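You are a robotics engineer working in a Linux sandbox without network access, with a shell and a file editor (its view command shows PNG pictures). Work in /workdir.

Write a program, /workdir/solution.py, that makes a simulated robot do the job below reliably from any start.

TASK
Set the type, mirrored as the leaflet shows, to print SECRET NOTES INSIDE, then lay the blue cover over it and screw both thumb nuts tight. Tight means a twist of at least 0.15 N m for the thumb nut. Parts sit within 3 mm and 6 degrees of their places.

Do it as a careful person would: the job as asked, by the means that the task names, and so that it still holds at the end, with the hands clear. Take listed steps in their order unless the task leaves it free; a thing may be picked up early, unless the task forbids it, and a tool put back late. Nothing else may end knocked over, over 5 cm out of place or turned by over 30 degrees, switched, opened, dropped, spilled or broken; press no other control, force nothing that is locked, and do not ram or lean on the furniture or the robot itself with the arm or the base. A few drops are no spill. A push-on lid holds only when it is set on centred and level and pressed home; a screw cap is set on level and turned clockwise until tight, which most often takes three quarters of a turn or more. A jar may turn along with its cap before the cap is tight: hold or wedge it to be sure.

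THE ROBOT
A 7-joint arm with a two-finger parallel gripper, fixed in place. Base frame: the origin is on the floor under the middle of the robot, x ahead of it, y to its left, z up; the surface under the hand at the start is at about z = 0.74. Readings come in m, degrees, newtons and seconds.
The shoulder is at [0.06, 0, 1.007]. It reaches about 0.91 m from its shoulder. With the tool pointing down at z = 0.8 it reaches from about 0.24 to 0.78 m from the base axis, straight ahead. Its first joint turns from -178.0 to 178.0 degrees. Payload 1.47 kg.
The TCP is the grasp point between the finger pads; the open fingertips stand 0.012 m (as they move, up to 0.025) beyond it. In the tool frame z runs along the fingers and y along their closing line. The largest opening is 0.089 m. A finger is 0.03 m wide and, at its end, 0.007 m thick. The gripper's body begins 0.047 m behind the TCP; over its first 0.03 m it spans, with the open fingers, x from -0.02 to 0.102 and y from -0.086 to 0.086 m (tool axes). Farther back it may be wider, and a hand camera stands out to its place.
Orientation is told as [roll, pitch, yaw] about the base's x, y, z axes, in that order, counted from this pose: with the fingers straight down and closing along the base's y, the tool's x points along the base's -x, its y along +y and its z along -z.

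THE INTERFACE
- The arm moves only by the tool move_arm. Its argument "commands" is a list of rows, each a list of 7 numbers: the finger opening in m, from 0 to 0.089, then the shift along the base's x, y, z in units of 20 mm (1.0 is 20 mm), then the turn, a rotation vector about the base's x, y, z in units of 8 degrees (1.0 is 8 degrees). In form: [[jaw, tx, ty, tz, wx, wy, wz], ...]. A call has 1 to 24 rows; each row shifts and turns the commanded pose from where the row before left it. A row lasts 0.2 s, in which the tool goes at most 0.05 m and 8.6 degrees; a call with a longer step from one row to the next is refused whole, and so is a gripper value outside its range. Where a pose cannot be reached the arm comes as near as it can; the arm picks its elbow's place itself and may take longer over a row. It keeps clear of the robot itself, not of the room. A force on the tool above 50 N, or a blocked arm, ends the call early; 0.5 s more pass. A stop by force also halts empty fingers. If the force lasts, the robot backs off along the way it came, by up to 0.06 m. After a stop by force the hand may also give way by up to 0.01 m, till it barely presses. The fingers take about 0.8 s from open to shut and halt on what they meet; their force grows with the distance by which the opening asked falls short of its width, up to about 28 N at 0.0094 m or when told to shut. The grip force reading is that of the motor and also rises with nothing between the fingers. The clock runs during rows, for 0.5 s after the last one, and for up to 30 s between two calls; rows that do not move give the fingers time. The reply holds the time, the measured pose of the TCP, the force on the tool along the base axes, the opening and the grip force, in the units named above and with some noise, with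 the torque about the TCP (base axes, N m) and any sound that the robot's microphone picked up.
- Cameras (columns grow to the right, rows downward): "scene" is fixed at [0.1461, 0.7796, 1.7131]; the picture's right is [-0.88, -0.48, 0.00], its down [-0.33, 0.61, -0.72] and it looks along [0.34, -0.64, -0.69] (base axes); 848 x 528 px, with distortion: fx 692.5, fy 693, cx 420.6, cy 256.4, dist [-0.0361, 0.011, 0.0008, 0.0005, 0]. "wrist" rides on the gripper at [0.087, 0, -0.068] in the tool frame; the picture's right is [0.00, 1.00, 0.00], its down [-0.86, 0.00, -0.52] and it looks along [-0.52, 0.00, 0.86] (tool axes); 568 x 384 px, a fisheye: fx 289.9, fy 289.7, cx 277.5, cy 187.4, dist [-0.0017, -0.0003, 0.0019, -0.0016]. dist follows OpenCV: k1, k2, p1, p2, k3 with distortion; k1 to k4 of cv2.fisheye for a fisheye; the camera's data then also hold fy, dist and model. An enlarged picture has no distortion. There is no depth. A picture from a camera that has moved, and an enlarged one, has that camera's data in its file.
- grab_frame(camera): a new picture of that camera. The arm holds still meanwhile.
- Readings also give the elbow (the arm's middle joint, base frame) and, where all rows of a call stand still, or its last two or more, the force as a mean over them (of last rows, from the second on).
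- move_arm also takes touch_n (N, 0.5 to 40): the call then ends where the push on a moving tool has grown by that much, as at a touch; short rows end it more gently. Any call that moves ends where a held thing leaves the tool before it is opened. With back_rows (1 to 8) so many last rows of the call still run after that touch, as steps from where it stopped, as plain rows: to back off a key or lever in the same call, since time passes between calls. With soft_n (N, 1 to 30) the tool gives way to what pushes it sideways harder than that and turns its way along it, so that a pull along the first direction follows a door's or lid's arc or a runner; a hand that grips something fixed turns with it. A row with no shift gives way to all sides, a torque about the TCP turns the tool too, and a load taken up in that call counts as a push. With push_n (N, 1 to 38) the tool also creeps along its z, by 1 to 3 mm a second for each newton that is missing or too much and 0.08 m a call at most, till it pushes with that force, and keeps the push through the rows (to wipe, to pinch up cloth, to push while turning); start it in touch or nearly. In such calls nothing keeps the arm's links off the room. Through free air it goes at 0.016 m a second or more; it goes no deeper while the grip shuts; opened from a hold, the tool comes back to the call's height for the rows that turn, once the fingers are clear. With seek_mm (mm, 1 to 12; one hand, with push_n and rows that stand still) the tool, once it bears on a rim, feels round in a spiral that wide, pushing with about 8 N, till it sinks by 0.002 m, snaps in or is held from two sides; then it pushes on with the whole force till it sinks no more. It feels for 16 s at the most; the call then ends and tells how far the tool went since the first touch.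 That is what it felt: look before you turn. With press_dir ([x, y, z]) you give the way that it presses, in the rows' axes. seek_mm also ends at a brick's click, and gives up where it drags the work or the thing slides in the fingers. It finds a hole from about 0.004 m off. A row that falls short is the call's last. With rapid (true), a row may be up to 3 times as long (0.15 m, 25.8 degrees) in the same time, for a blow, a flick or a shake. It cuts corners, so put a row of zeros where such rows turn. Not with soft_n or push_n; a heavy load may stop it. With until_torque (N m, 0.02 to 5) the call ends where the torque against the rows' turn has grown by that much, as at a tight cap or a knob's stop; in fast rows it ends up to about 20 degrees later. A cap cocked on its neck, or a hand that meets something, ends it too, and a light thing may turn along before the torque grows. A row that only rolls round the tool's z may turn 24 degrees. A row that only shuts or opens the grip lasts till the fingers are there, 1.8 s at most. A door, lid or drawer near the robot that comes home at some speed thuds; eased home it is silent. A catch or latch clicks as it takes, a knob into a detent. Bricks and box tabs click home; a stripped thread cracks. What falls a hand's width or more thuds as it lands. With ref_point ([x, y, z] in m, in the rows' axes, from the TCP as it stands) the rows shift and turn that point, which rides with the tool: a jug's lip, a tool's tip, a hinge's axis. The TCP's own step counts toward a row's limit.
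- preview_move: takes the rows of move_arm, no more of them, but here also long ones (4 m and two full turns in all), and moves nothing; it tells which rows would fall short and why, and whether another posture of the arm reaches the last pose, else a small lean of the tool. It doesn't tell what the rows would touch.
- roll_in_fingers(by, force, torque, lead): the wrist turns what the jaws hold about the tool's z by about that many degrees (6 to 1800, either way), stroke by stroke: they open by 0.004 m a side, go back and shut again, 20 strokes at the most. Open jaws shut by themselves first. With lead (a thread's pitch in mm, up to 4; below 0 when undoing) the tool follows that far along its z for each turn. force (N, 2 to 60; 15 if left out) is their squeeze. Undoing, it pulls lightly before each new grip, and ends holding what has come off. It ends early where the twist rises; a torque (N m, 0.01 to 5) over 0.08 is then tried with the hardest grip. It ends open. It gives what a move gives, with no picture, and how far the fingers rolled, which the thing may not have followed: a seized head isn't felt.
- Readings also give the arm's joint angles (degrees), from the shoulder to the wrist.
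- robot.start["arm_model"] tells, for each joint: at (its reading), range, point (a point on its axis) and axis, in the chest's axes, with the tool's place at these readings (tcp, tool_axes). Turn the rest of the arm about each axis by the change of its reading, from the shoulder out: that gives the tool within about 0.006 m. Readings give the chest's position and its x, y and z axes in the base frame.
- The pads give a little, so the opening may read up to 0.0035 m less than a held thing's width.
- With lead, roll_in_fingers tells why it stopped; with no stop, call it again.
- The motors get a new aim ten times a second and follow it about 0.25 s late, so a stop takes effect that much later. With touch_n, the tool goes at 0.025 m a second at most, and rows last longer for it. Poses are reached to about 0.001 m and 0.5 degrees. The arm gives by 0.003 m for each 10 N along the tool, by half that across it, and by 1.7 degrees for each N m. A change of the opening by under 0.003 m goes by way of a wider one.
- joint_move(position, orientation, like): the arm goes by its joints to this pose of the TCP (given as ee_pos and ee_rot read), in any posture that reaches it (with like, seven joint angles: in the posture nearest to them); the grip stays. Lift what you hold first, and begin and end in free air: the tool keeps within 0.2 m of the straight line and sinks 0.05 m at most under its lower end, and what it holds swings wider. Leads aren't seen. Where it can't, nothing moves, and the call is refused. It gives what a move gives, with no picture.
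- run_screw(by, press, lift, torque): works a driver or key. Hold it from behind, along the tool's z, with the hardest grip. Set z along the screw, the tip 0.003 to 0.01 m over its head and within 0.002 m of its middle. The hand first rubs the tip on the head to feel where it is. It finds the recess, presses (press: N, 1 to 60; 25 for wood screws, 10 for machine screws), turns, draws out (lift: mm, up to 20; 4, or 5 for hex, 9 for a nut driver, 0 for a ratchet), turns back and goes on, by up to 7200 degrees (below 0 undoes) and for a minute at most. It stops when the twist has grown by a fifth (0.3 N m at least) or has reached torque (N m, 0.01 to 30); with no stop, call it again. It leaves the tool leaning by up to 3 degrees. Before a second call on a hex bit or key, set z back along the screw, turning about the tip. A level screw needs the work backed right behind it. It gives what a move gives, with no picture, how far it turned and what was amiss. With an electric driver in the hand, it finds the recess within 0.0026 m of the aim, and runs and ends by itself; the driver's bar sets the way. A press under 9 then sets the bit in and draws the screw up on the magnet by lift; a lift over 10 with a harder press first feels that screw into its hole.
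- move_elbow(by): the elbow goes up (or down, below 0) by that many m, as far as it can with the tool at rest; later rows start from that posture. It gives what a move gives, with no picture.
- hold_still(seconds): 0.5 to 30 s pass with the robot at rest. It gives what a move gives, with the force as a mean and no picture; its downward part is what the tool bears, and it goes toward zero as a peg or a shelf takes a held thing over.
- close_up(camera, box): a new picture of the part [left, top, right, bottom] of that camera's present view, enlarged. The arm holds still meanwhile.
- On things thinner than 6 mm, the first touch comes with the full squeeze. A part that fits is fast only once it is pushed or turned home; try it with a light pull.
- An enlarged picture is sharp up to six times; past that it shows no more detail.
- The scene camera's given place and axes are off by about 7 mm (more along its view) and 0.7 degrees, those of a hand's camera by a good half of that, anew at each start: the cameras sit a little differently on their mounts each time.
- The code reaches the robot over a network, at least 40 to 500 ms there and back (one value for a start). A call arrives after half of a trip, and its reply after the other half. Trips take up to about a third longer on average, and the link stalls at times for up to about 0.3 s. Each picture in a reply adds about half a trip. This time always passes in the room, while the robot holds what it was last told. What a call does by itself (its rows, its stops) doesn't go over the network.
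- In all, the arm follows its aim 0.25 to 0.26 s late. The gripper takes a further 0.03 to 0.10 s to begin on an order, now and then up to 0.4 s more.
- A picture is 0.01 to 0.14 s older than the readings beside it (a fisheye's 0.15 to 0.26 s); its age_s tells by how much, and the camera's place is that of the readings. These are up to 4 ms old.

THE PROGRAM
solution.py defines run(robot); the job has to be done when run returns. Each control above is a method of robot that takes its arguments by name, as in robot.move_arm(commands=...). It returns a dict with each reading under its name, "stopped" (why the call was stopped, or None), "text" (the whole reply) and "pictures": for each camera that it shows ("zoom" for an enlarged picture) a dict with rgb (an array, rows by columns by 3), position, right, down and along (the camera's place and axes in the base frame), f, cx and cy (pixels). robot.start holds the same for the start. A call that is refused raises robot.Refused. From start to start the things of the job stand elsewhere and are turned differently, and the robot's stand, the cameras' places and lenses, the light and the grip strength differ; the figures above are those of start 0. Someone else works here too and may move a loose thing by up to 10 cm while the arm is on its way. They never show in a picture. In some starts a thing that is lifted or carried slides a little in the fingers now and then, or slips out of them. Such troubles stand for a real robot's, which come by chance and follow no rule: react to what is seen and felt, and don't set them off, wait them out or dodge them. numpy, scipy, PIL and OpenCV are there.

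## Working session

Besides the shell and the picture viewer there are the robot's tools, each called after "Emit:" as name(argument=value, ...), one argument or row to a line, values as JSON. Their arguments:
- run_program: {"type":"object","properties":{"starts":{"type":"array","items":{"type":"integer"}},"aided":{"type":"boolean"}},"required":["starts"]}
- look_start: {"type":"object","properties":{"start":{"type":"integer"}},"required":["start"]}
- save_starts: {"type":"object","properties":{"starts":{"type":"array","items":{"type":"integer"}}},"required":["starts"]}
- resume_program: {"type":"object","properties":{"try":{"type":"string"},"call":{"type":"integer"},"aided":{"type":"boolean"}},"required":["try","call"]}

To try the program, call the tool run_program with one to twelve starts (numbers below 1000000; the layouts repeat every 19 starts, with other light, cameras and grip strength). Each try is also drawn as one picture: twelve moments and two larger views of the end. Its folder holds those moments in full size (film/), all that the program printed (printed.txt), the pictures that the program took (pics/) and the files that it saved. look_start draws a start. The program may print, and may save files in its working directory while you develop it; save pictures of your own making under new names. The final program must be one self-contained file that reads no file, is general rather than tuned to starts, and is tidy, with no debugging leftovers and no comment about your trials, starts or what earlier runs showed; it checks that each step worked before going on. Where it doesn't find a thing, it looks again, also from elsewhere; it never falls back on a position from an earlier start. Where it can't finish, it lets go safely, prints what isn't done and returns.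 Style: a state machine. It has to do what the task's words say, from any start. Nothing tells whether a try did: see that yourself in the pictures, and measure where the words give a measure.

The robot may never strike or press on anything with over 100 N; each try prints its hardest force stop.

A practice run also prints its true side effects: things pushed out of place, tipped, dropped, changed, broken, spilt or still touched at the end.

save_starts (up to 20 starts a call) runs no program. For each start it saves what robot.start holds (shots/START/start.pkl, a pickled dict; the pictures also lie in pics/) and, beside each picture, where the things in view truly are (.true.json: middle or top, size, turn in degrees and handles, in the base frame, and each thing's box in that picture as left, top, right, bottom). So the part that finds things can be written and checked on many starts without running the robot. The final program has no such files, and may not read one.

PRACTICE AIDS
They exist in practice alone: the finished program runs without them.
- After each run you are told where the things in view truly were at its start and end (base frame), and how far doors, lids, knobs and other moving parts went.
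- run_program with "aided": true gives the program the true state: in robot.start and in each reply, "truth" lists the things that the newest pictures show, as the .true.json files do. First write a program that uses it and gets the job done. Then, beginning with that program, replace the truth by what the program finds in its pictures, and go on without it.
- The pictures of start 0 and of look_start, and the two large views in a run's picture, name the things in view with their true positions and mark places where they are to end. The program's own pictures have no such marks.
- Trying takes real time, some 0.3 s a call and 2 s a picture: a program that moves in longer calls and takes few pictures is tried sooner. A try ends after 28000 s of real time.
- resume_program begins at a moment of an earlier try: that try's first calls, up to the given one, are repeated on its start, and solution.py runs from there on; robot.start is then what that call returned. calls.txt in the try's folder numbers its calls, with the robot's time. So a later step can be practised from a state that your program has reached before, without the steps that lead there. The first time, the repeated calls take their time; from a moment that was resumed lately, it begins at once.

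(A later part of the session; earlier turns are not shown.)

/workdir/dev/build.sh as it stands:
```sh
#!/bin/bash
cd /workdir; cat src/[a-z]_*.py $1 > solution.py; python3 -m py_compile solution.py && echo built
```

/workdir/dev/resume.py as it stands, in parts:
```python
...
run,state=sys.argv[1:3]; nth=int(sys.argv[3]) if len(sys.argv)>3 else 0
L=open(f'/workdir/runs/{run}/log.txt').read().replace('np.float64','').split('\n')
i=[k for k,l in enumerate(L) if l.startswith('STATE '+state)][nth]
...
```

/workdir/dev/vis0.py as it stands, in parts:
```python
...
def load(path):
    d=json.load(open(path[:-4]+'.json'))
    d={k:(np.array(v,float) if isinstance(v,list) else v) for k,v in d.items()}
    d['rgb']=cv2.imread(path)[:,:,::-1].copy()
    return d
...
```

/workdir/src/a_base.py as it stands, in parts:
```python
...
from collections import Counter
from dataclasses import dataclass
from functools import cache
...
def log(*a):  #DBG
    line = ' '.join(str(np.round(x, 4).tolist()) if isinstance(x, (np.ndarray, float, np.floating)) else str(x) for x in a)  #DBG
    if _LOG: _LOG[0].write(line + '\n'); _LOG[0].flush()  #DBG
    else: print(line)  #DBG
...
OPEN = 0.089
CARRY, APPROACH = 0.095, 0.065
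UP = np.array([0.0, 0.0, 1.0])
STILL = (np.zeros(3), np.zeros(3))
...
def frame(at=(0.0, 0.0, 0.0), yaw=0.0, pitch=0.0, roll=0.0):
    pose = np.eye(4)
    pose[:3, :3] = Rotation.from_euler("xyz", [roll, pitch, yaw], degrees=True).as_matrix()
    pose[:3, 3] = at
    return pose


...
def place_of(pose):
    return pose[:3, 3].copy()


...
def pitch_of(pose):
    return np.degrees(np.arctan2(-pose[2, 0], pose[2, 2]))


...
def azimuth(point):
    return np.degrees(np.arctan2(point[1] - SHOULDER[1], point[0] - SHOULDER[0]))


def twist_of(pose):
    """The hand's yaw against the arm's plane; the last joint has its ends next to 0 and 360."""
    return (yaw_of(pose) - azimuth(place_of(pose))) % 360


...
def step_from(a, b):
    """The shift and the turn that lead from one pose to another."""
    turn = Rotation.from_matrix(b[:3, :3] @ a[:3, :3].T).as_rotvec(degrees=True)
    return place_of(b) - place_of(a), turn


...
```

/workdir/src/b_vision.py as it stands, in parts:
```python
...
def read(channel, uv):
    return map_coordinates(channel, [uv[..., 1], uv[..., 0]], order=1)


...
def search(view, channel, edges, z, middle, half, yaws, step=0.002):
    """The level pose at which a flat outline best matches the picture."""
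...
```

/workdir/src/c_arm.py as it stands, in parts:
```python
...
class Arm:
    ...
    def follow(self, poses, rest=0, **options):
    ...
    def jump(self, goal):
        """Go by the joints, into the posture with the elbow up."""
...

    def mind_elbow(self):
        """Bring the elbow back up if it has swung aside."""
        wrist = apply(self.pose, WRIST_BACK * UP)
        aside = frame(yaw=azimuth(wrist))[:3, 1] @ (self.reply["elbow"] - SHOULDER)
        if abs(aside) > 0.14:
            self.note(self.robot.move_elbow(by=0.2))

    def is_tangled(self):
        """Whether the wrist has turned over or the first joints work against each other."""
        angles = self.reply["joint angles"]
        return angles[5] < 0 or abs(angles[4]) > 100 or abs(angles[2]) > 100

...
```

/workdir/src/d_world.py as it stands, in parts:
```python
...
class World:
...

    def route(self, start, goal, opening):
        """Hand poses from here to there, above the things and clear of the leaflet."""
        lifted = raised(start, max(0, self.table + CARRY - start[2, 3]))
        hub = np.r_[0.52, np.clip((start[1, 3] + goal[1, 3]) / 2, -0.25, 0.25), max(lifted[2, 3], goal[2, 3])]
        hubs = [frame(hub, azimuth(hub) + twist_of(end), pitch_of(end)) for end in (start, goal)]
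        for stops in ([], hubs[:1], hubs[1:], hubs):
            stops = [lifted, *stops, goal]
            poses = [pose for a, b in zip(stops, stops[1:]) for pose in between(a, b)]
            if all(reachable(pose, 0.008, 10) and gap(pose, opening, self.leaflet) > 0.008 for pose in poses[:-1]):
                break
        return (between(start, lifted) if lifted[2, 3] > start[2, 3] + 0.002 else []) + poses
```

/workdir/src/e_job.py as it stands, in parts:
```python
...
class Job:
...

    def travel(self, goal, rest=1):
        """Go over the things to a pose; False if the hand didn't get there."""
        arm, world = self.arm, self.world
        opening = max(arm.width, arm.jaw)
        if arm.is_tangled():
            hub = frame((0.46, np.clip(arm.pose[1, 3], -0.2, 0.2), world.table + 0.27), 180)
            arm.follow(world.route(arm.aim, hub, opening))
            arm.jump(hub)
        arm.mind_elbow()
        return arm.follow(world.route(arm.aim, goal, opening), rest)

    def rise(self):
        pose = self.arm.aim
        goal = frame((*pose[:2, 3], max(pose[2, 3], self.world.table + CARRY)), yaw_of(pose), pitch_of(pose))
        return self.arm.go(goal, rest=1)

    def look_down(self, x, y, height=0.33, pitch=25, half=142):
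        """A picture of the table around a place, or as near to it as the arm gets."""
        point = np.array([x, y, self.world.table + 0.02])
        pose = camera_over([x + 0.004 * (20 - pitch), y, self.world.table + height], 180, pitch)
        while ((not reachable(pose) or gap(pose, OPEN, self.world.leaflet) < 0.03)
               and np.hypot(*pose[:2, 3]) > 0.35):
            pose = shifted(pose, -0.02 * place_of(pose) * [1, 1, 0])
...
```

```bash
cd /workdir && cat > dev/q.py <<'EOF'
import sys,re,numpy as np
for run in sys.argv[1:]:
    L=open(f'runs/{run}/log.txt').read().split('\n'); st=''; Q=[]; prev=None
    for l in L:
        if l.startswith('STATE'): st=l.split()[1]
        m=re.search(r' q (\[[^]]*\])',l)
        if m:
            q=eval(m.group(1)); Q.append(q)
            bad=abs(q[2])>100 or q[5]<0 or abs(q[4])>100
            if bad and prev and not prev[1]: print('  ',prev[2],prev[0][:75],prev[3],'\n   ->',st,l[:75],q)
            if 'out of reach' in l: print('   reach',st,l[:80],q)
            prev=(l,bad,st,q)
    Q=np.array(Q); c=open(f'runs/{run}/calls.txt').read()
    print(run,Q.min(0),Q.max(0),'jumps',c.count('joint_move'),'elbow',c.count('move_elbow'))
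EOF
python3 dev/q.py 015_start{0,1,2,3,4,5}; python3 - <<'EOF'
import pickle,glob
d=pickle.load(open(glob.glob('/workdir/shots/*/start.pkl')[0],'rb')); 
for j in (d['arm_model']['joints'] if isinstance(d['arm_model'],dict) and 'joints' in d['arm_model'] else [d['arm_model']]): print(j)
EOF
```

```text
   survey    #42 t 97.2 [0.5063, -0.1485, 0.9726] [0.0, 22.0, 180.0] e [-0.9, -3.3, - [33, -21, -51, 137, -15, 36, -9] 
   -> survey    #44 t 102.4 [0.5092, -0.3966, 0.976] [0.0, 22.0, 180.0] e [2.0, -1.4, 1. [78, -28, -114, 104, -14, 48, -35]
   reach fetch    #55 t 126.3 [0.3366, 0.1036, 0.9825] [0.1, 13.7, -180.0] e [0.0, 0.0, 0.0] F  [8, -49, 14, 156, 7, 59, 15]
015_start0 [ -50  -56 -114   46  -61    6 -137] [ 78  64  62 166  49  82 134] jumps 8 elbow 1
   reach fetch    #48 t 99.8 [0.3362, -0.2925, 0.9824] [0.0, 14.1, 179.9] e [0.0, 0.0, 0.0] F [ [-16, -24, -32, 138, -3, 53, -46]
015_start1 [-102  -52  -93   65  -60    7 -133] [ 58  57  65 162  43  89 133] jumps 7 elbow 1
   reach survey    #48 t 102.4 [0.3381, -0.2952, 0.9831] [0.0, 13.9, -180.0] e [0.0, 0.0, 0.0] F [-23, -22, -26, 137, 1, 54, -49]
   reach survey    #53 t 112.2 [0.3359, 0.2045, 0.9846] [0.0, 13.9, 179.9] e [0.0, 0.0, 0.0] F [ [25, -36, 15, 148, 0, 55, 38]
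015_start2 [ -38  -54  -88   64  -61    7 -136] [ 60  45  40 159  44  85 154] jumps 7 elbow 2
   reach survey    #48 t 99.0 [0.337, -0.2941, 0.9832] [0.2, 14.0, -179.9] e [0.0, 0.0, 0.0] F [ [-21, -23, -28, 137, 0, 53, -48]
   reach fetch    #53 t 107.8 [0.3359, 0.205, 0.9832] [-0.3, 14.0, 179.9] e [0.0, 0.0, 0.0] F [ [19, -37, 20, 149, 5, 55, 34]
015_start3 [ -27  -66  -89   51  -62    8 -151] [ 88  63  37 169  44  84 134] jumps 7 elbow 2
   survey    #46 t 101.7 [0.3364, -0.4442, 0.9828] [0.0, 13.9, 179.9] e [-0.0, 1.1, - [6, 16, -75, 110, 32, 64, -82] 
   -> survey    #48 t 105.8 [0.3359, -0.1953, 0.9836] [-0.2, 13.9, 179.9] e [-0.6, -0.1, [77, 56, -134, 145, 51, 80, -80]
015_start4 [ -60  -56 -134   62  -62    7 -156] [ 84  59  69 160  51  92 154] jumps 8 elbow 0
   survey    #42 t 92.3 [0.5075, -0.1459, 0.974] [0.0, 22.2, -179.7] e [0.3, -0.6, -1 [36, -22, -54, 137, -18, 37, -7] 
   -> survey    #44 t 96.8 [0.5065, -0.3954, 0.9739] [-0.1, 22.1, 179.9] e [-0.7, -0.1,  [75, -29, -112, 105, -17, 48, -34]
   reach fetch    #55 t 118.4 [0.3368, 0.1039, 0.9837] [0.0, 14.0, 179.9] e [0.0, 0.0, 0.0] F [ [9, -49, 13, 156, 6, 59, 16]
015_start5 [ -95  -63 -112   46  -61    7 -144] [ 75  65  58 172  38  95 150] jumps 8 elbow 1
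{'at': [88.35, -42.34, -57.14, 127.22, -34.95, 81.02, -134.26], 'range': [[-175.0, 175.0], [-116.0, 118.0], [-175.0, 175.0], [-3.0, 181.0], [-175.0, 175.0], [-95.0, 178.0], [-175.0, 175.0]], 'point': [[0.06, 0.0, 0.0], [0.06, 0.0, 0.0], [0.0543, -0.1973, 0.2166], [0.099, -0.1775, 0.2358], [0.3739, 0.0408, 0.245], [0.3739, 0.0408, 0.245], [0.427, 0.0953, 0.148]], 'axis': [[0.0, 0.0, 1.0], [-0.9996, 0.0287, 0.0], [-0.0194, -0.6733, 0.7391], [-0.5244, 0.6362, 0.5658], [0.6895, 0.7072, -0.1561], [-0.716, 0.6981, 0.0], [0.0, 0.0, -1.0]], 'slides': [False, False, False, False, False, False, False], 'tcp': [0.427, 0.0953, -0.0018], 'tool_axes': [[-1.0, 0.0002, 0.0], [0.0002, 1.0, 0.0], [0.0, 0.0, -1.0]]}
```

```bash
cd /workdir && python3 - <<'EOF'
p='src/e_job.py'; s=open(p).read()
a=s.index("    def travel(self"); b=s.index("    def rise(self")
s=s[:a]+'''    def travel(self, goal, rest=1):
        """Go over the things to a pose; False if the hand didn't get there. High poses near the
        base are reached by the joints, since straight moves there turn the shoulder over."""
        arm, world = self.arm, self.world
        opening = max(arm.width, arm.jaw)
        ends = np.array([place_of(arm.pose), place_of(goal)])
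        gates = []
        if arm.is_tangled():
            gates = [(frame((x, 0, world.table + 0.29), 180),) * 2 for x in (0.54, 0.48, 0.6)]
        elif ends[:, 2].max() > world.table + GATE_HEIGHT and np.hypot(*ends.T[:2]).min() < GATE_REACH:
            gates = [(world.gate(arm.aim), world.gate(goal))]
        for leave, enter in gates:
            if np.linalg.norm(step_from(arm.aim, leave)[0]) > 0.002:
                arm.follow(world.route(arm.aim, leave, opening))
            arm.mind_elbow(0.02 if arm.is_tangled() else 0.14)
            with suppress(arm.robot.Refused):
                arm.jump(enter)
                break
        arm.mind_elbow(0.14)
        return arm.follow(world.route(arm.aim, goal, opening), rest)

'''+s[b:]
open(p,'w').write(s)
p='src/c_arm.py'; s=open(p).read()
s=s.replace('''    def mind_elbow(self):
        """Bring the elbow back up if it has swung aside."""''','''    def mind_elbow(self, limit):
        """Bring the elbow back up if it has swung farther aside than that."""''').replace("if abs(aside) > 0.14:","if abs(aside) > limit:")
open(p,'w').write(s)
p='src/d_world.py'; s=open(p).read()
s=s.replace('''    def route(self''','''    def gate(self, pose):
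        """A pose near this one at which the arm has room to move by its joints."""
        place = place_of(pose)
        place[:2] *= min(1, GATE_REACH / np.hypot(*place[:2]))
        place[2] = max(place[2], self.table + GATE_HEIGHT)
        return frame(place, azimuth(place) + twist_of(pose), pitch_of(pose))

    def route(self''')
open(p,'w').write(s)
p='src/a_base.py'; s=open(p).read()
s=s.replace("CARRY, APPROACH = 0.095, 0.065","CARRY, APPROACH = 0.095, 0.065\nGATE_HEIGHT, GATE_REACH = 0.17, 0.58").replace("from dataclasses","from contextlib import suppress\nfrom dataclasses")
open(p,'w').write(s)
EOF
dev/build.sh dev/x.py
```

```text
built
```

Emit:
run_program(
  starts=[1],
)

```text
start 1: the program ran to its end; ended at 456 s after 322 calls; force stops 0; side effects: none; picture: runs/019_start1/film.png
truly, at the start (base frame, m): type block middle [0.404, 0.146, 0.756], turned 100.0 degrees; type block middle [0.438, -0.154, 0.756], turned -156.0 degrees; type block middle [0.759, 0.241, 0.756], turned 105.0 degrees; type block middle [0.548, -0.144, 0.756], turned -85.0 degrees; type block middle [0.594, -0.118, 0.756], turned -54.0 degrees; type block middle [0.543, 0.409, 0.756], turned -39.0 degrees; type block middle [0.377, -0.135, 0.756], turned -151.0 degrees; type block middle [0.655, -0.111, 0.756], turned -17.0 degrees; type block middle [0.496, 0.365, 0.756], turned -31.0 degrees; type block middle [0.768, 0.296, 0.756], turned -72.0 degrees; type block middle [0.766, -0.167, 0.756], turned 56.0 degrees; type block middle [0.402, -0.072, 0.756], turned -94.0 degrees; type block middle [0.741, -0.089, 0.756], turned 2.0 degrees; type block middle [0.433, 0.251, 0.756], turned -111.0 degrees; type block middle [0.65, 0.432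, 0.756], turned -128.0 degrees; type block middle [0.429, 0.194, 0.756], turned 41.0 degrees
truly, at the end (base frame, m): type block middle [0.404, 0.146, 0.756], turned 100.0 degrees; type block middle [0.438, -0.154, 0.756], turned -156.0 degrees; type block middle [0.759, 0.241, 0.756], turned 105.0 degrees; type block middle [0.548, -0.144, 0.756], turned -85.0 degrees; type block middle [0.594, -0.118, 0.756], turned -54.0 degrees; type block middle [0.543, 0.409, 0.756], turned -39.0 degrees; type block middle [0.377, -0.135, 0.756], turned -151.0 degrees; type block middle [0.655, -0.111, 0.756], turned -17.0 degrees; type block middle [0.496, 0.365, 0.756], turned -31.0 degrees; type block middle [0.768, 0.296, 0.756], turned -72.0 degrees; type block middle [0.766, -0.167, 0.756], turned 56.0 degrees; type block middle [0.402, -0.072, 0.756], turned -94.0 degrees; type block middle [0.741, -0.089, 0.756], turned 2.0 degrees; type block middle [0.433, 0.251, 0.756], turned -111.0 degrees; type block middle [0.65, 0.432, 0.756], turned -128.0 degrees; type block middle [0.429, 0.194, 0.756], turned 41.0 degrees
```

```bash
cd /workdir; R=$(ls runs | tail -1); sed -n '/STATE fetch/,$p' runs/$R/log.txt | sed 's/np.float64//g' | grep -v '^   #' | cut -c1-200 | head -110
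```

```text
STATE fetch 121 ('cover', [0.7119, 0.0804, 0.751], -90)
cover [0.7112, 0.0802, 0.7522] -89.7983 0.4366 score 0.4903999865055084 0.7287
grasp [0.7116, -0.0138, 0.7735] -89.7983 -0.0 True
STATE carry_cover 137 ('cover', [0.7112, 0.0802, 0.7522], -90)
held cover [-93.7894, 0.0425, -20.8216] -0.013 0.3723 0.446 share 0.7347 147 at [571.2032, 81.2401, 800.3504] -90.0058 0.1465
STATE lay_cover 147 ('cover', [0.7112, 0.0802, 0.7522], -90)
held cover [-93.7955, -0.0166, -20.809] -0.0364 0.3649 0.3884 share 0.7891 147 at [570.0024, 80.5781, 782.7656] -90.0267 0.1597
aim error [-0.1367, 0.3209, -0.1685] [0.1645, 0.1334, -0.019]
cover lowered [0.0633, -0.5791, 2.5315] [0.1645, 0.1334, -0.019]
held cover [-93.691, -0.0489, -21.1506] 0.0155 0.1615 0.1894 share 0.619 147 at [569.4827, 79.824, 758.5284] -89.8115 -0.0102
highest 0.0221
STATE check_cover 176 ('cover', [0.7112, 0.0802, 0.7522], -90)
plate [569.6955, 80.6197] -89.8279 share 1.0
cover on [0.9274, 0.0358, 1.155] 0.0872 0.3896 0.5777
STATE choose 180 ('cover', [0.7112, 0.0802, 0.7522], -90)
STATE fetch 180 ('nut', [0.6834, 0.2308, 0.7404], 0)
seen [('nut', 0.6846, 0.2304, (-0.0), 0.875)]
grasp [0.6846, 0.2304, 0.7674] -144.7498 -0.0 True
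STATE start_nut 190 ('nut', [0.6846, 0.2304, 0.7404], 0)
held nut [-0.5153, -0.0, 0.0018] [-0.7669, 0.0, -26.9076] 0.7674 43
plate [569.5297, 80.613] -89.7932 share 0.7
aim error [-0.1138, -0.7449, 2.702]
nut touches [-0.6138, 0.2551, -3.298]
STATE engage 213 ('nut', [0.6846, 0.2304, 0.7404], 0)
rest [-1.58, 1.41, 0.13] [0.08, 0.01, -0.02] 0.7961 334.7844
pushed [-5.06, 1.24, 6.81] [0.05, 0.07, 0.02] 0.7961 334.7844
turned [-1.64, 1.65, 5.03] [0.02, -0.01, 0.03] 0.7958 258.2936
turned [-1.69, 1.36, 5.1] [0.07, 0.09, 0.01] 0.7955 181.2625
turned [-2.08, -0.08, 4.89] [-0.01, 0.13, 0.0] 0.7951 104.0278
turned [-4.47, 0.37, 4.43] [0.02, 0.05, 0.01] 0.7948 27.0486
pull [-0.6, 0.64, -5.16] [-0.05, 0.04, 0.05] 0.7949 27.078
back [-1.09, 0.43, 1.28] [-0.07, 0.0, 0.04] 0.7948 27.0884
plate [570.3469, 80.4729] -89.1673 share 0.7667
nut on stud [-1.7662, 0.3694, 27.7432] 0.6667
pressed [-3.26, -0.28, 6.41] [0.0, 0.08, 0.01] 0.7873 335.1457
stroke [-3.2, 0.03, 4.79] [-0.01, 0.05, 0.04] 0.7863 24.9241
pressed [-4.03, 1.76, 7.29] [0.01, 0.08, -0.02] 0.7875 335.1321
stroke [-1.58, 3.03, 2.27] [0.01, 0.0, 0.0] 0.7859 24.6766
pressed [-5.05, -1.54, 6.31] [-0.03, 0.06, -0.03] 0.7868 334.6552
stroke [0.81, -0.08, 0.45] [0.02, 0.04, -0.02] 0.7861 101.1648
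tight [-5.51, 0.63, 11.9] [-0.05, 0.18, 0.02] 0.7861 99.6648
tight [-6.63, 0.83, 14.25] [0.01, 0.16, 0.02] 0.7861 98.2648
tight [-8.08, 0.23, 15.73] [-0.04, 0.18, 0.08] 0.786 96.5648
tight [-6.9, 0.05, 14.14] [-0.02, 0.16, 0.1] 0.786 95.1648
tight [-7.85, 0.28, 15.86] [-0.02, 0.18, 0.14] 0.786 93.7648
tight [-6.79, 0.29, 14.07] [0.0, 0.14, 0.14] 0.786 92.3653
tight [-7.82, 0.64, 16.22] [0.04, 0.18, 0.13] 0.786 90.9653
tight [-6.98, 0.51, 13.79] [0.05, 0.15, 0.18] 0.786 89.3653
tight [-7.52, 0.64, 16.12] [-0.01, 0.15, 0.21] 0.786 88.1653
tight [-6.68, 0.16, 14.2] [-0.01, 0.17, 0.15] 0.786 86.5657
tight [-7.64, -0.13, 15.81] [-0.01, 0.21, 0.17] 0.786 84.9657
tight [-6.94, 0.17, 13.81] [0.04, 0.16, 0.16] 0.786 83.3657
tight [-7.84, 0.21, 16.07] [-0.03, 0.2, 0.25] 0.786 82.1657
tight [-6.88, 0.51, 14.3] [-0.04, 0.2, 0.18] 0.786 80.3661
tight [-7.63, 0.3, 15.98] [0.0, 0.2, 0.19] 0.786 78.9661
tight [-6.65, 0.05, 14.07] [-0.03, 0.15, 0.21] 0.786 77.4661
tight [-7.85, -0.05, 15.95] [-0.02, 0.18, 0.23] 0.786 76.0661
tight [-6.77, -0.14, 13.89] [-0.01, 0.17, 0.2] 0.786 74.4665
tight [-7.83, 0.5, 16.1] [-0.01, 0.21, 0.23] 0.786 72.8554
tight [-6.79, 0.76, 14.03] [-0.07, 0.15, 0.24] 0.786 71.6554
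tight [-7.92, 0.48, 15.97] [-0.01, 0.22, 0.23] 0.786 70.0554
tight [-6.71, 0.09, 14.13] [0.0, 0.18, 0.21] 0.786 68.6554
tight [-8.26, 0.0, 16.28] [-0.06, 0.17, 0.22] 0.786 66.9558
tight [-6.82, -0.1, 14.21] [0.02, 0.17, 0.21] 0.786 65.4558
tight [-7.62, 0.28, 15.72] [0.03, 0.25, 0.2] 0.786 64.0446
plate [571.3297, 80.5215] -89.3487 share 1.0
STATE choose 645 ('nut', [0.6846, 0.2304, 0.7404], 0)
STATE fetch 645 ('nut', [0.6061, -0.1703, 0.7404], 0)
seen [('nut', 0.6063, -0.1708, (-0.0), 0.931)]
grasp [0.6063, -0.1708, 0.7674] 177.6413 -0.0 True
STATE start_nut 654 ('nut', [0.6063, -0.1708, 0.7404], 0)
held nut [0.1027, -0.0, 0.0002] [0.3002, 0.0, -26.6063] 0.8571 42
plate [572.034, 80.2356] -89.2622 share 0.7
aim error [0.0301, 0.4943, 3.1783]
nut touches [0.0301, -0.1057, -1.1217]
STATE engage 685 ('nut', [0.6063, -0.1708, 0.7404], 0)
rest [-0.68, 0.1, -0.75] [-0.01, 0.03, 0.0] 0.7981 335.0501
pushed [-4.24, -0.15, 5.7] [-0.01, 0.09, 0.03] 0.7951 335.016
turned [-1.95, 0.9, 4.7] [0.02, -0.03, -0.01] 0.7948 258.2012
turned [-0.87, 0.94, 5.37] [0.02, 0.04, 0.02] 0.7944 181.3548
turned [-1.89, 0.22, 4.8] [-0.04, 0.06, -0.02] 0.7942 104.3212
turned [-3.79, -0.36, 5.86] [-0.04, 0.05, 0.06] 0.7939 27.3969
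pull [0.55, 0.42, -2.78] [-0.02, -0.03, 0.03] 0.7939 27.3965
back [-2.98, -0.57, 3.07] [-0.01, 0.06, 0.02] 0.7939 27.3969
plate [572.3284, 80.2596] -89.4439 share 0.7
nut on stud [-0.5817, 0.2042, 27.0499] 0.697
pressed [-1.66, -1.33, 5.73] [-0.01, 0.04, 0.0] 0.7872 334.8152
stroke [0.11, 1.26, 3.88] [-0.03, 0.03, 0.05] 0.7859 25.0232
pressed [-2.81, -1.53, 6.08] [0.01, 0.1, -0.01] 0.7873 334.8737
stroke [-2.25, -0.45, 4.48] [-0.07, 0.05, 0.01] 0.7863 25.1564
pressed [-3.41, 0.79, 5.93] [-0.01, 0.05, 0.0] 0.7876 335.3142
stroke [0.57, 0.36, 0.02] [-0.04, -0.01, -0.09] 0.786 85.2773
tight [-5.65, -2.2, 11.82] [-0.07, 0.13, 0.14] 0.786 84.3773
tight [-6.68, -2.19, 13.6] [-0.07, 0.13, 0.21] 0.786 82.9708
tight [-7.83, -2.54, 15.75] [-0.09, 0.14, 0.16] 0.786 81.4608
tight [-7.11, -2.14, 13.87] [-0.06, 0.16, 0.17] 0.786 79.8643
tight [-7.95, -2.58, 15.83] [-0.09, 0.16, 0.23] 0.786 78.4643
tight [-7.09, -2.67, 13.57] [-0.1, 0.17, 0.21] 0.786 76.9578
tight [-7.74, -2.75, 15.86] [-0.1, 0.18, 0.21] 0.786 75.2578
tight [-7.07, -2.7, 13.69] [-0.1, 0.14, 0.24] 0.786 74.1613
tight [-7.8, -2.78, 15.29] [-0.09, 0.18, 0.26] 0.786 72.3548
tight [-5.66, -1.7, 14.28] [-0.13, 0.24, 0.21] 0.786 71.0548
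tight [-5.97, -1.74, 14.59] [-0.11, 0.23, 0.23] 0.7858 69.4418
tight [-5.65, -2.04, 14.5] [-0.1, 0.21, 0.22] 0.7858 67.8418
tight [-5.81, -1.8, 14.44] [-0.15, 0.22, 0.2] 0.7858 66.2453
tight [-5.65, -1.83, 14.49] [-0.15, 0.2, 0.23] 0.7858 65.0453
tight [-6.66, -2.01, 16.29] [-0.12, 0.28, 0.28] 0.7858 63.2488
tight [-5.81, -1.73, 14.37] [-0.1, 0.2, 0.23] 0.7858 61.8388
tight [-5.67, -1.74, 14.26] [-0.09, 0.2, 0.24] 0.7858 60.6423
tight [-6.39, -1.89, 16.27] [-0.13, 0.21, 0.27] 0.7858 59.0423
```

```bash
cd /workdir && wc -l src/* && cat dev/build.sh && cat src/a_base.py
```

```text
  204 src/a_base.py
  507 src/b_vision.py
  124 src/c_arm.py
  180 src/d_world.py
  411 src/e_job.py
  133 src/f_rest.py
 1559 total
#!/bin/bash
cd /workdir; cat src/[a-z]_*.py $1 > solution.py; python3 -m py_compile solution.py && echo built
"""Set the type SECRET NOTES INSIDE, lay the blue cover over it and tighten both thumb nuts.

Lengths are in m, angles in degrees, poses are 4 x 4 matrices in the base frame. The hand's
frame has its origin in the TCP, z up the tool, y along the closing line and the camera on -x.
"""
import itertools
from collections import Counter
from contextlib import suppress
from dataclasses import dataclass
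from functools import cache

import cv2
import numpy as np
from scipy.ndimage import gaussian_filter1d, map_coordinates
from scipy.optimize import least_squares, minimize
from scipy.spatial import cKDTree
from scipy.spatial.transform import Rotation

import time  #DBG
_LOG = []  #DBG
def log(*a):  #DBG
    line = ' '.join(str(np.round(x, 4).tolist()) if isinstance(x, (np.ndarray, float, np.floating)) else str(x) for x in a)  #DBG
    if _LOG: _LOG[0].write(line + '\n'); _LOG[0].flush()  #DBG
    else: print(line)  #DBG
# The robot
SHOULDER = np.array([0.06, 0.0, 1.007])
WRIST_BACK, WRIST_OFFSET, WRIST_REACH = 0.2468, 0.076, 0.638
CAMERA_AT = np.array([-0.0865, 0.0, 0.0678])
CAMERA_AXES = np.array([[0.0, 1.0, 0.0], [0.85596, 0.0, 0.51704], [0.51704, 0.0, -0.85596]])
OPEN = 0.089
CARRY, APPROACH = 0.095, 0.065
GATE_HEIGHT, GATE_REACH = 0.17, 0.58
UP = np.array([0.0, 0.0, 1.0])
STILL = (np.zeros(3), np.zeros(3))

# The plate: x runs along the lines from left to right, y towards the first line
LINES = ("SECRET", "NOTES", "INSIDE")
CELLS = [(letter, ((len(word) - 1) / 2 - i) * 0.022, (1 - row) * 0.037)
         for row, word in enumerate(LINES) for i, letter in enumerate(word)]
PLATE_HALF, PLATE_TOP, CELL_HALF, CELL_FLOOR = (0.1162, 0.0561), 0.015, (0.00995, 0.012), 0.008
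STUD_X, STUD_TOP, THREAD, COVER_SEAT = 0.098, 0.032, 0.00125, 0.0155

# The loose things, each with its origin in the middle of its underside
FOOT = ((-0.0094, -0.0114, 0.0), (0.0094, 0.0114, 0.0075))
STEM = ((-0.0078, -0.0097, 0.0075), (0.0078, 0.0097, 0.0285))
RUBBER = ((-0.0073, -0.0088, 0.0285), (0.0073, 0.0088, 0.0305))
LETTER_HEIGHT, FOOT_BEVEL = 0.0314, 0.0003
NUT_RADIUS, NUT_HEIGHT = 0.0135, 0.012
COVER_BODY, COVER_TAB, COVER_THICK, COVER_REST = (0.074, 0.054), (0.116, 0.021), 0.004, 0.012
LEAFLET_HALF, LEAFLET_SLOPE, LEAFLET_LEAN = 0.212, 0.305, 30.0

# Outlines of the mirrored letters in tenths of a mm; a second outline is a hole
GLYPHS = {
    "S": "-22 -69 -39 -61 -47 -53 -54 -33 -52 -11 -48 -4 -35 7 -19 13 10 19 17 24 20 32 14 41 3 44"
         " -16 43 -44 35 -44 63 -4 70 14 70 27 67 41 60 51 47 54 34 52 14 47 5 37 -3 22 -10"
         " -10 -18 -16 -23 -18 -30 -16 -37 -12 -40 0 -44 23 -42 52 -32 52 -61 18 -70 -8 -70",
    "E": "-50 -70 -50 -42 12 -42 12 -11 -43 -11 -43 17 12 17 12 42 -47 42 -47 70 50 70 50 -70",
    "C": "-57 -61 -57 -30 -26 -42 -12 -42 0 -38 10 -32 18 -19 20 0 18 19 10 32 0 38 -12 42 -26 42"
         " -57 30 -57 61 -34 69 -9 70 15 67 31 59 48 42 58 14 58 -14 48 -42 31 -59 15 -67 -9 -70"
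         " -34 -69",
    "R": "-61 -70 -42 -27 -35 -15 -26 -6 -38 7 -44 19 -45 41 -37 56 -24 66 -6 70 60 70 60 -70"
         " 24 -70 24 -18 9 -18 3 -21 -5 -30 -24 -70 | -3 12 10 8 24 8 24 43 2 42 -6 37 -9 24",
    "T": "-18 -70 -18 42 -61 42 -61 70 61 70 61 42 18 42 18 -70",
    "N": "-62 -70 -62 70 -27 70 -27 -18 22 70 62 70 62 -70 27 -70 27 18 -22 -70",
    "O": "-13 -70 -37 -60 -54 -40 -62 -13 -62 13 -54 40 -37 60 -13 70 13 70 37 60 54 40 62 13"
         " 62 -13 54 -40 37 -60 13 -70 | -7 -43 7 -43 20 -33 28 -10 28 10 20 33 7 43 -7 43 -20 33"
         " -28 10 -28 -10 -20 -33",
    "I": "-18 -70 -18 70 18 70 18 -70",
    "D": "-34 -59 -50 -43 -57 -29 -62 0 -57 29 -50 43 -34 59 -18 66 0 70 61 70 61 -70 0 -70"
         " -18 -66 | 6 -42 26 -42 26 42 6 42 -10 35 -20 24 -25 0 -20 -24 -10 -35",
}
SAME_BOTH_WAYS = "NOI"


# ---------------------------------------------------------------- geometry

def frame(at=(0.0, 0.0, 0.0), yaw=0.0, pitch=0.0, roll=0.0):
    pose = np.eye(4)
    pose[:3, :3] = Rotation.from_euler("xyz", [roll, pitch, yaw], degrees=True).as_matrix()
    pose[:3, 3] = at
    return pose


def apply(pose, points):
    return np.asarray(points, float) @ pose[:3, :3].T + pose[:3, 3]


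def inverse(pose):
    return np.linalg.inv(pose)


def shifted(pose, by):
    return frame(by) @ pose


def raised(pose, by):
    return shifted(pose, by * UP)


def level(pose, z):
    """The pose made level, at that height."""
    return frame((*pose[:2, 3], z), yaw_of(pose))


def place_of(pose):
    return pose[:3, 3].copy()


def yaw_of(pose):
    return np.degrees(np.arctan2(-pose[0, 1], pose[1, 1]))


def pitch_of(pose):
    return np.degrees(np.arctan2(-pose[2, 0], pose[2, 2]))


def lean_of(pose):
    return np.degrees(np.arccos(np.clip(pose[2, 2], -1, 1)))


def wrap(angle, period=360.0):
    return (angle + period / 2) % period - period / 2


def apart(a, b):
    """Horizontal distance between two poses."""
    return np.linalg.norm(a[:2, 3] - b[:2, 3])


def azimuth(point):
    return np.degrees(np.arctan2(point[1] - SHOULDER[1], point[0] - SHOULDER[0]))


def twist_of(pose):
    """The hand's yaw against the arm's plane; the last joint has its ends next to 0 and 360."""
    return (yaw_of(pose) - azimuth(place_of(pose))) % 360


def reachable(pose, spare=0.0, end=20):
    axis = pose[:3, 2]
    flange = place_of(pose) + WRIST_BACK * axis - SHOULDER
    along = flange @ axis
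    across = np.linalg.norm(flange - along * axis) - WRIST_OFFSET
    near = np.hypot(*pose[:2, 3]) < 0.26
    return (np.hypot(along, across) <= WRIST_REACH + spare and not near
            and end <= twist_of(pose) <= 360 - end)


def step_from(a, b):
    """The shift and the turn that lead from one pose to another."""
    turn = Rotation.from_matrix(b[:3, :3] @ a[:3, :3].T).as_rotvec(degrees=True)
    return place_of(b) - place_of(a), turn


def between(start, goal, stride=0.04):
    """Hand poses on the straight way to the goal, turning the way that the last joint allows."""
    a, b = place_of(start), place_of(goal)
    turn = wrap(yaw_of(goal) - yaw_of(start))
    if abs(turn) > 10:
        turn = twist_of(goal) - twist_of(start) + azimuth(b) - azimuth(a)
    tilt = pitch_of(goal) - pitch_of(start)
    count = int(max(np.linalg.norm(b - a) / stride, np.hypot(turn, tilt) / 7.5)) + 1
    return [frame(a + (b - a) * s, yaw_of(start) + turn * s, pitch_of(start) + tilt * s)
            for s in np.arange(1, count + 1) / count]


def camera_over(point, yaw, pitch):
    """The hand pose that puts the camera at this point."""
    return frame(point, yaw, pitch) @ frame(-CAMERA_AT)


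def corners(box):
    return np.array(list(itertools.product(*zip(*box))))


def grid(*axes):
    return np.stack(np.meshgrid(*axes, indexing="ij"), -1).reshape(-1, len(axes))


def circle(radius, z, count=24):
    angle = np.arange(count) * 2 * np.pi / count
    return np.stack([radius * np.cos(angle), radius * np.sin(angle), np.full(count, z)], 1)


def fingertip(opening):
    """How far the fingertips stand beyond the TCP."""
    return np.interp(opening, [0.02, 0.04, 0.06, OPEN], [0.0254, 0.0241, 0.0211, 0.012])


def hand_boxes(opening):
    """The hand as boxes: fingertips, fingers, their links and the body, then what lies behind."""
    half, tip, links = opening / 2, fingertip(opening), 0.052 + 0.4 * opening
    return np.array([
        ((-0.015, half, -tip), (0.015, half + 0.007, 0.018 - tip)),
        ((-0.015, -half - 0.007, -tip), (0.015, -half, 0.018 - tip)),
        ((-0.016, half, 0.018 - tip), (0.016, half + 0.017, 0.05)),
        ((-0.016, -half - 0.017, 0.018 - tip), (0.016, -half, 0.05)),
        ((-0.016, -links, 0.035), (0.016, links, 0.08)),
        ((-0.025, -0.052, 0.047), (0.025, 0.052, 0.08)),
        ((-0.038, -links, 0.08), (0.057, links, 0.14)),
        ((-0.110, -0.020, 0.05), (-0.030, 0.020, 0.125)),
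        ((-0.060, -0.060, 0.14), (0.060, 0.060, 0.30))])
```

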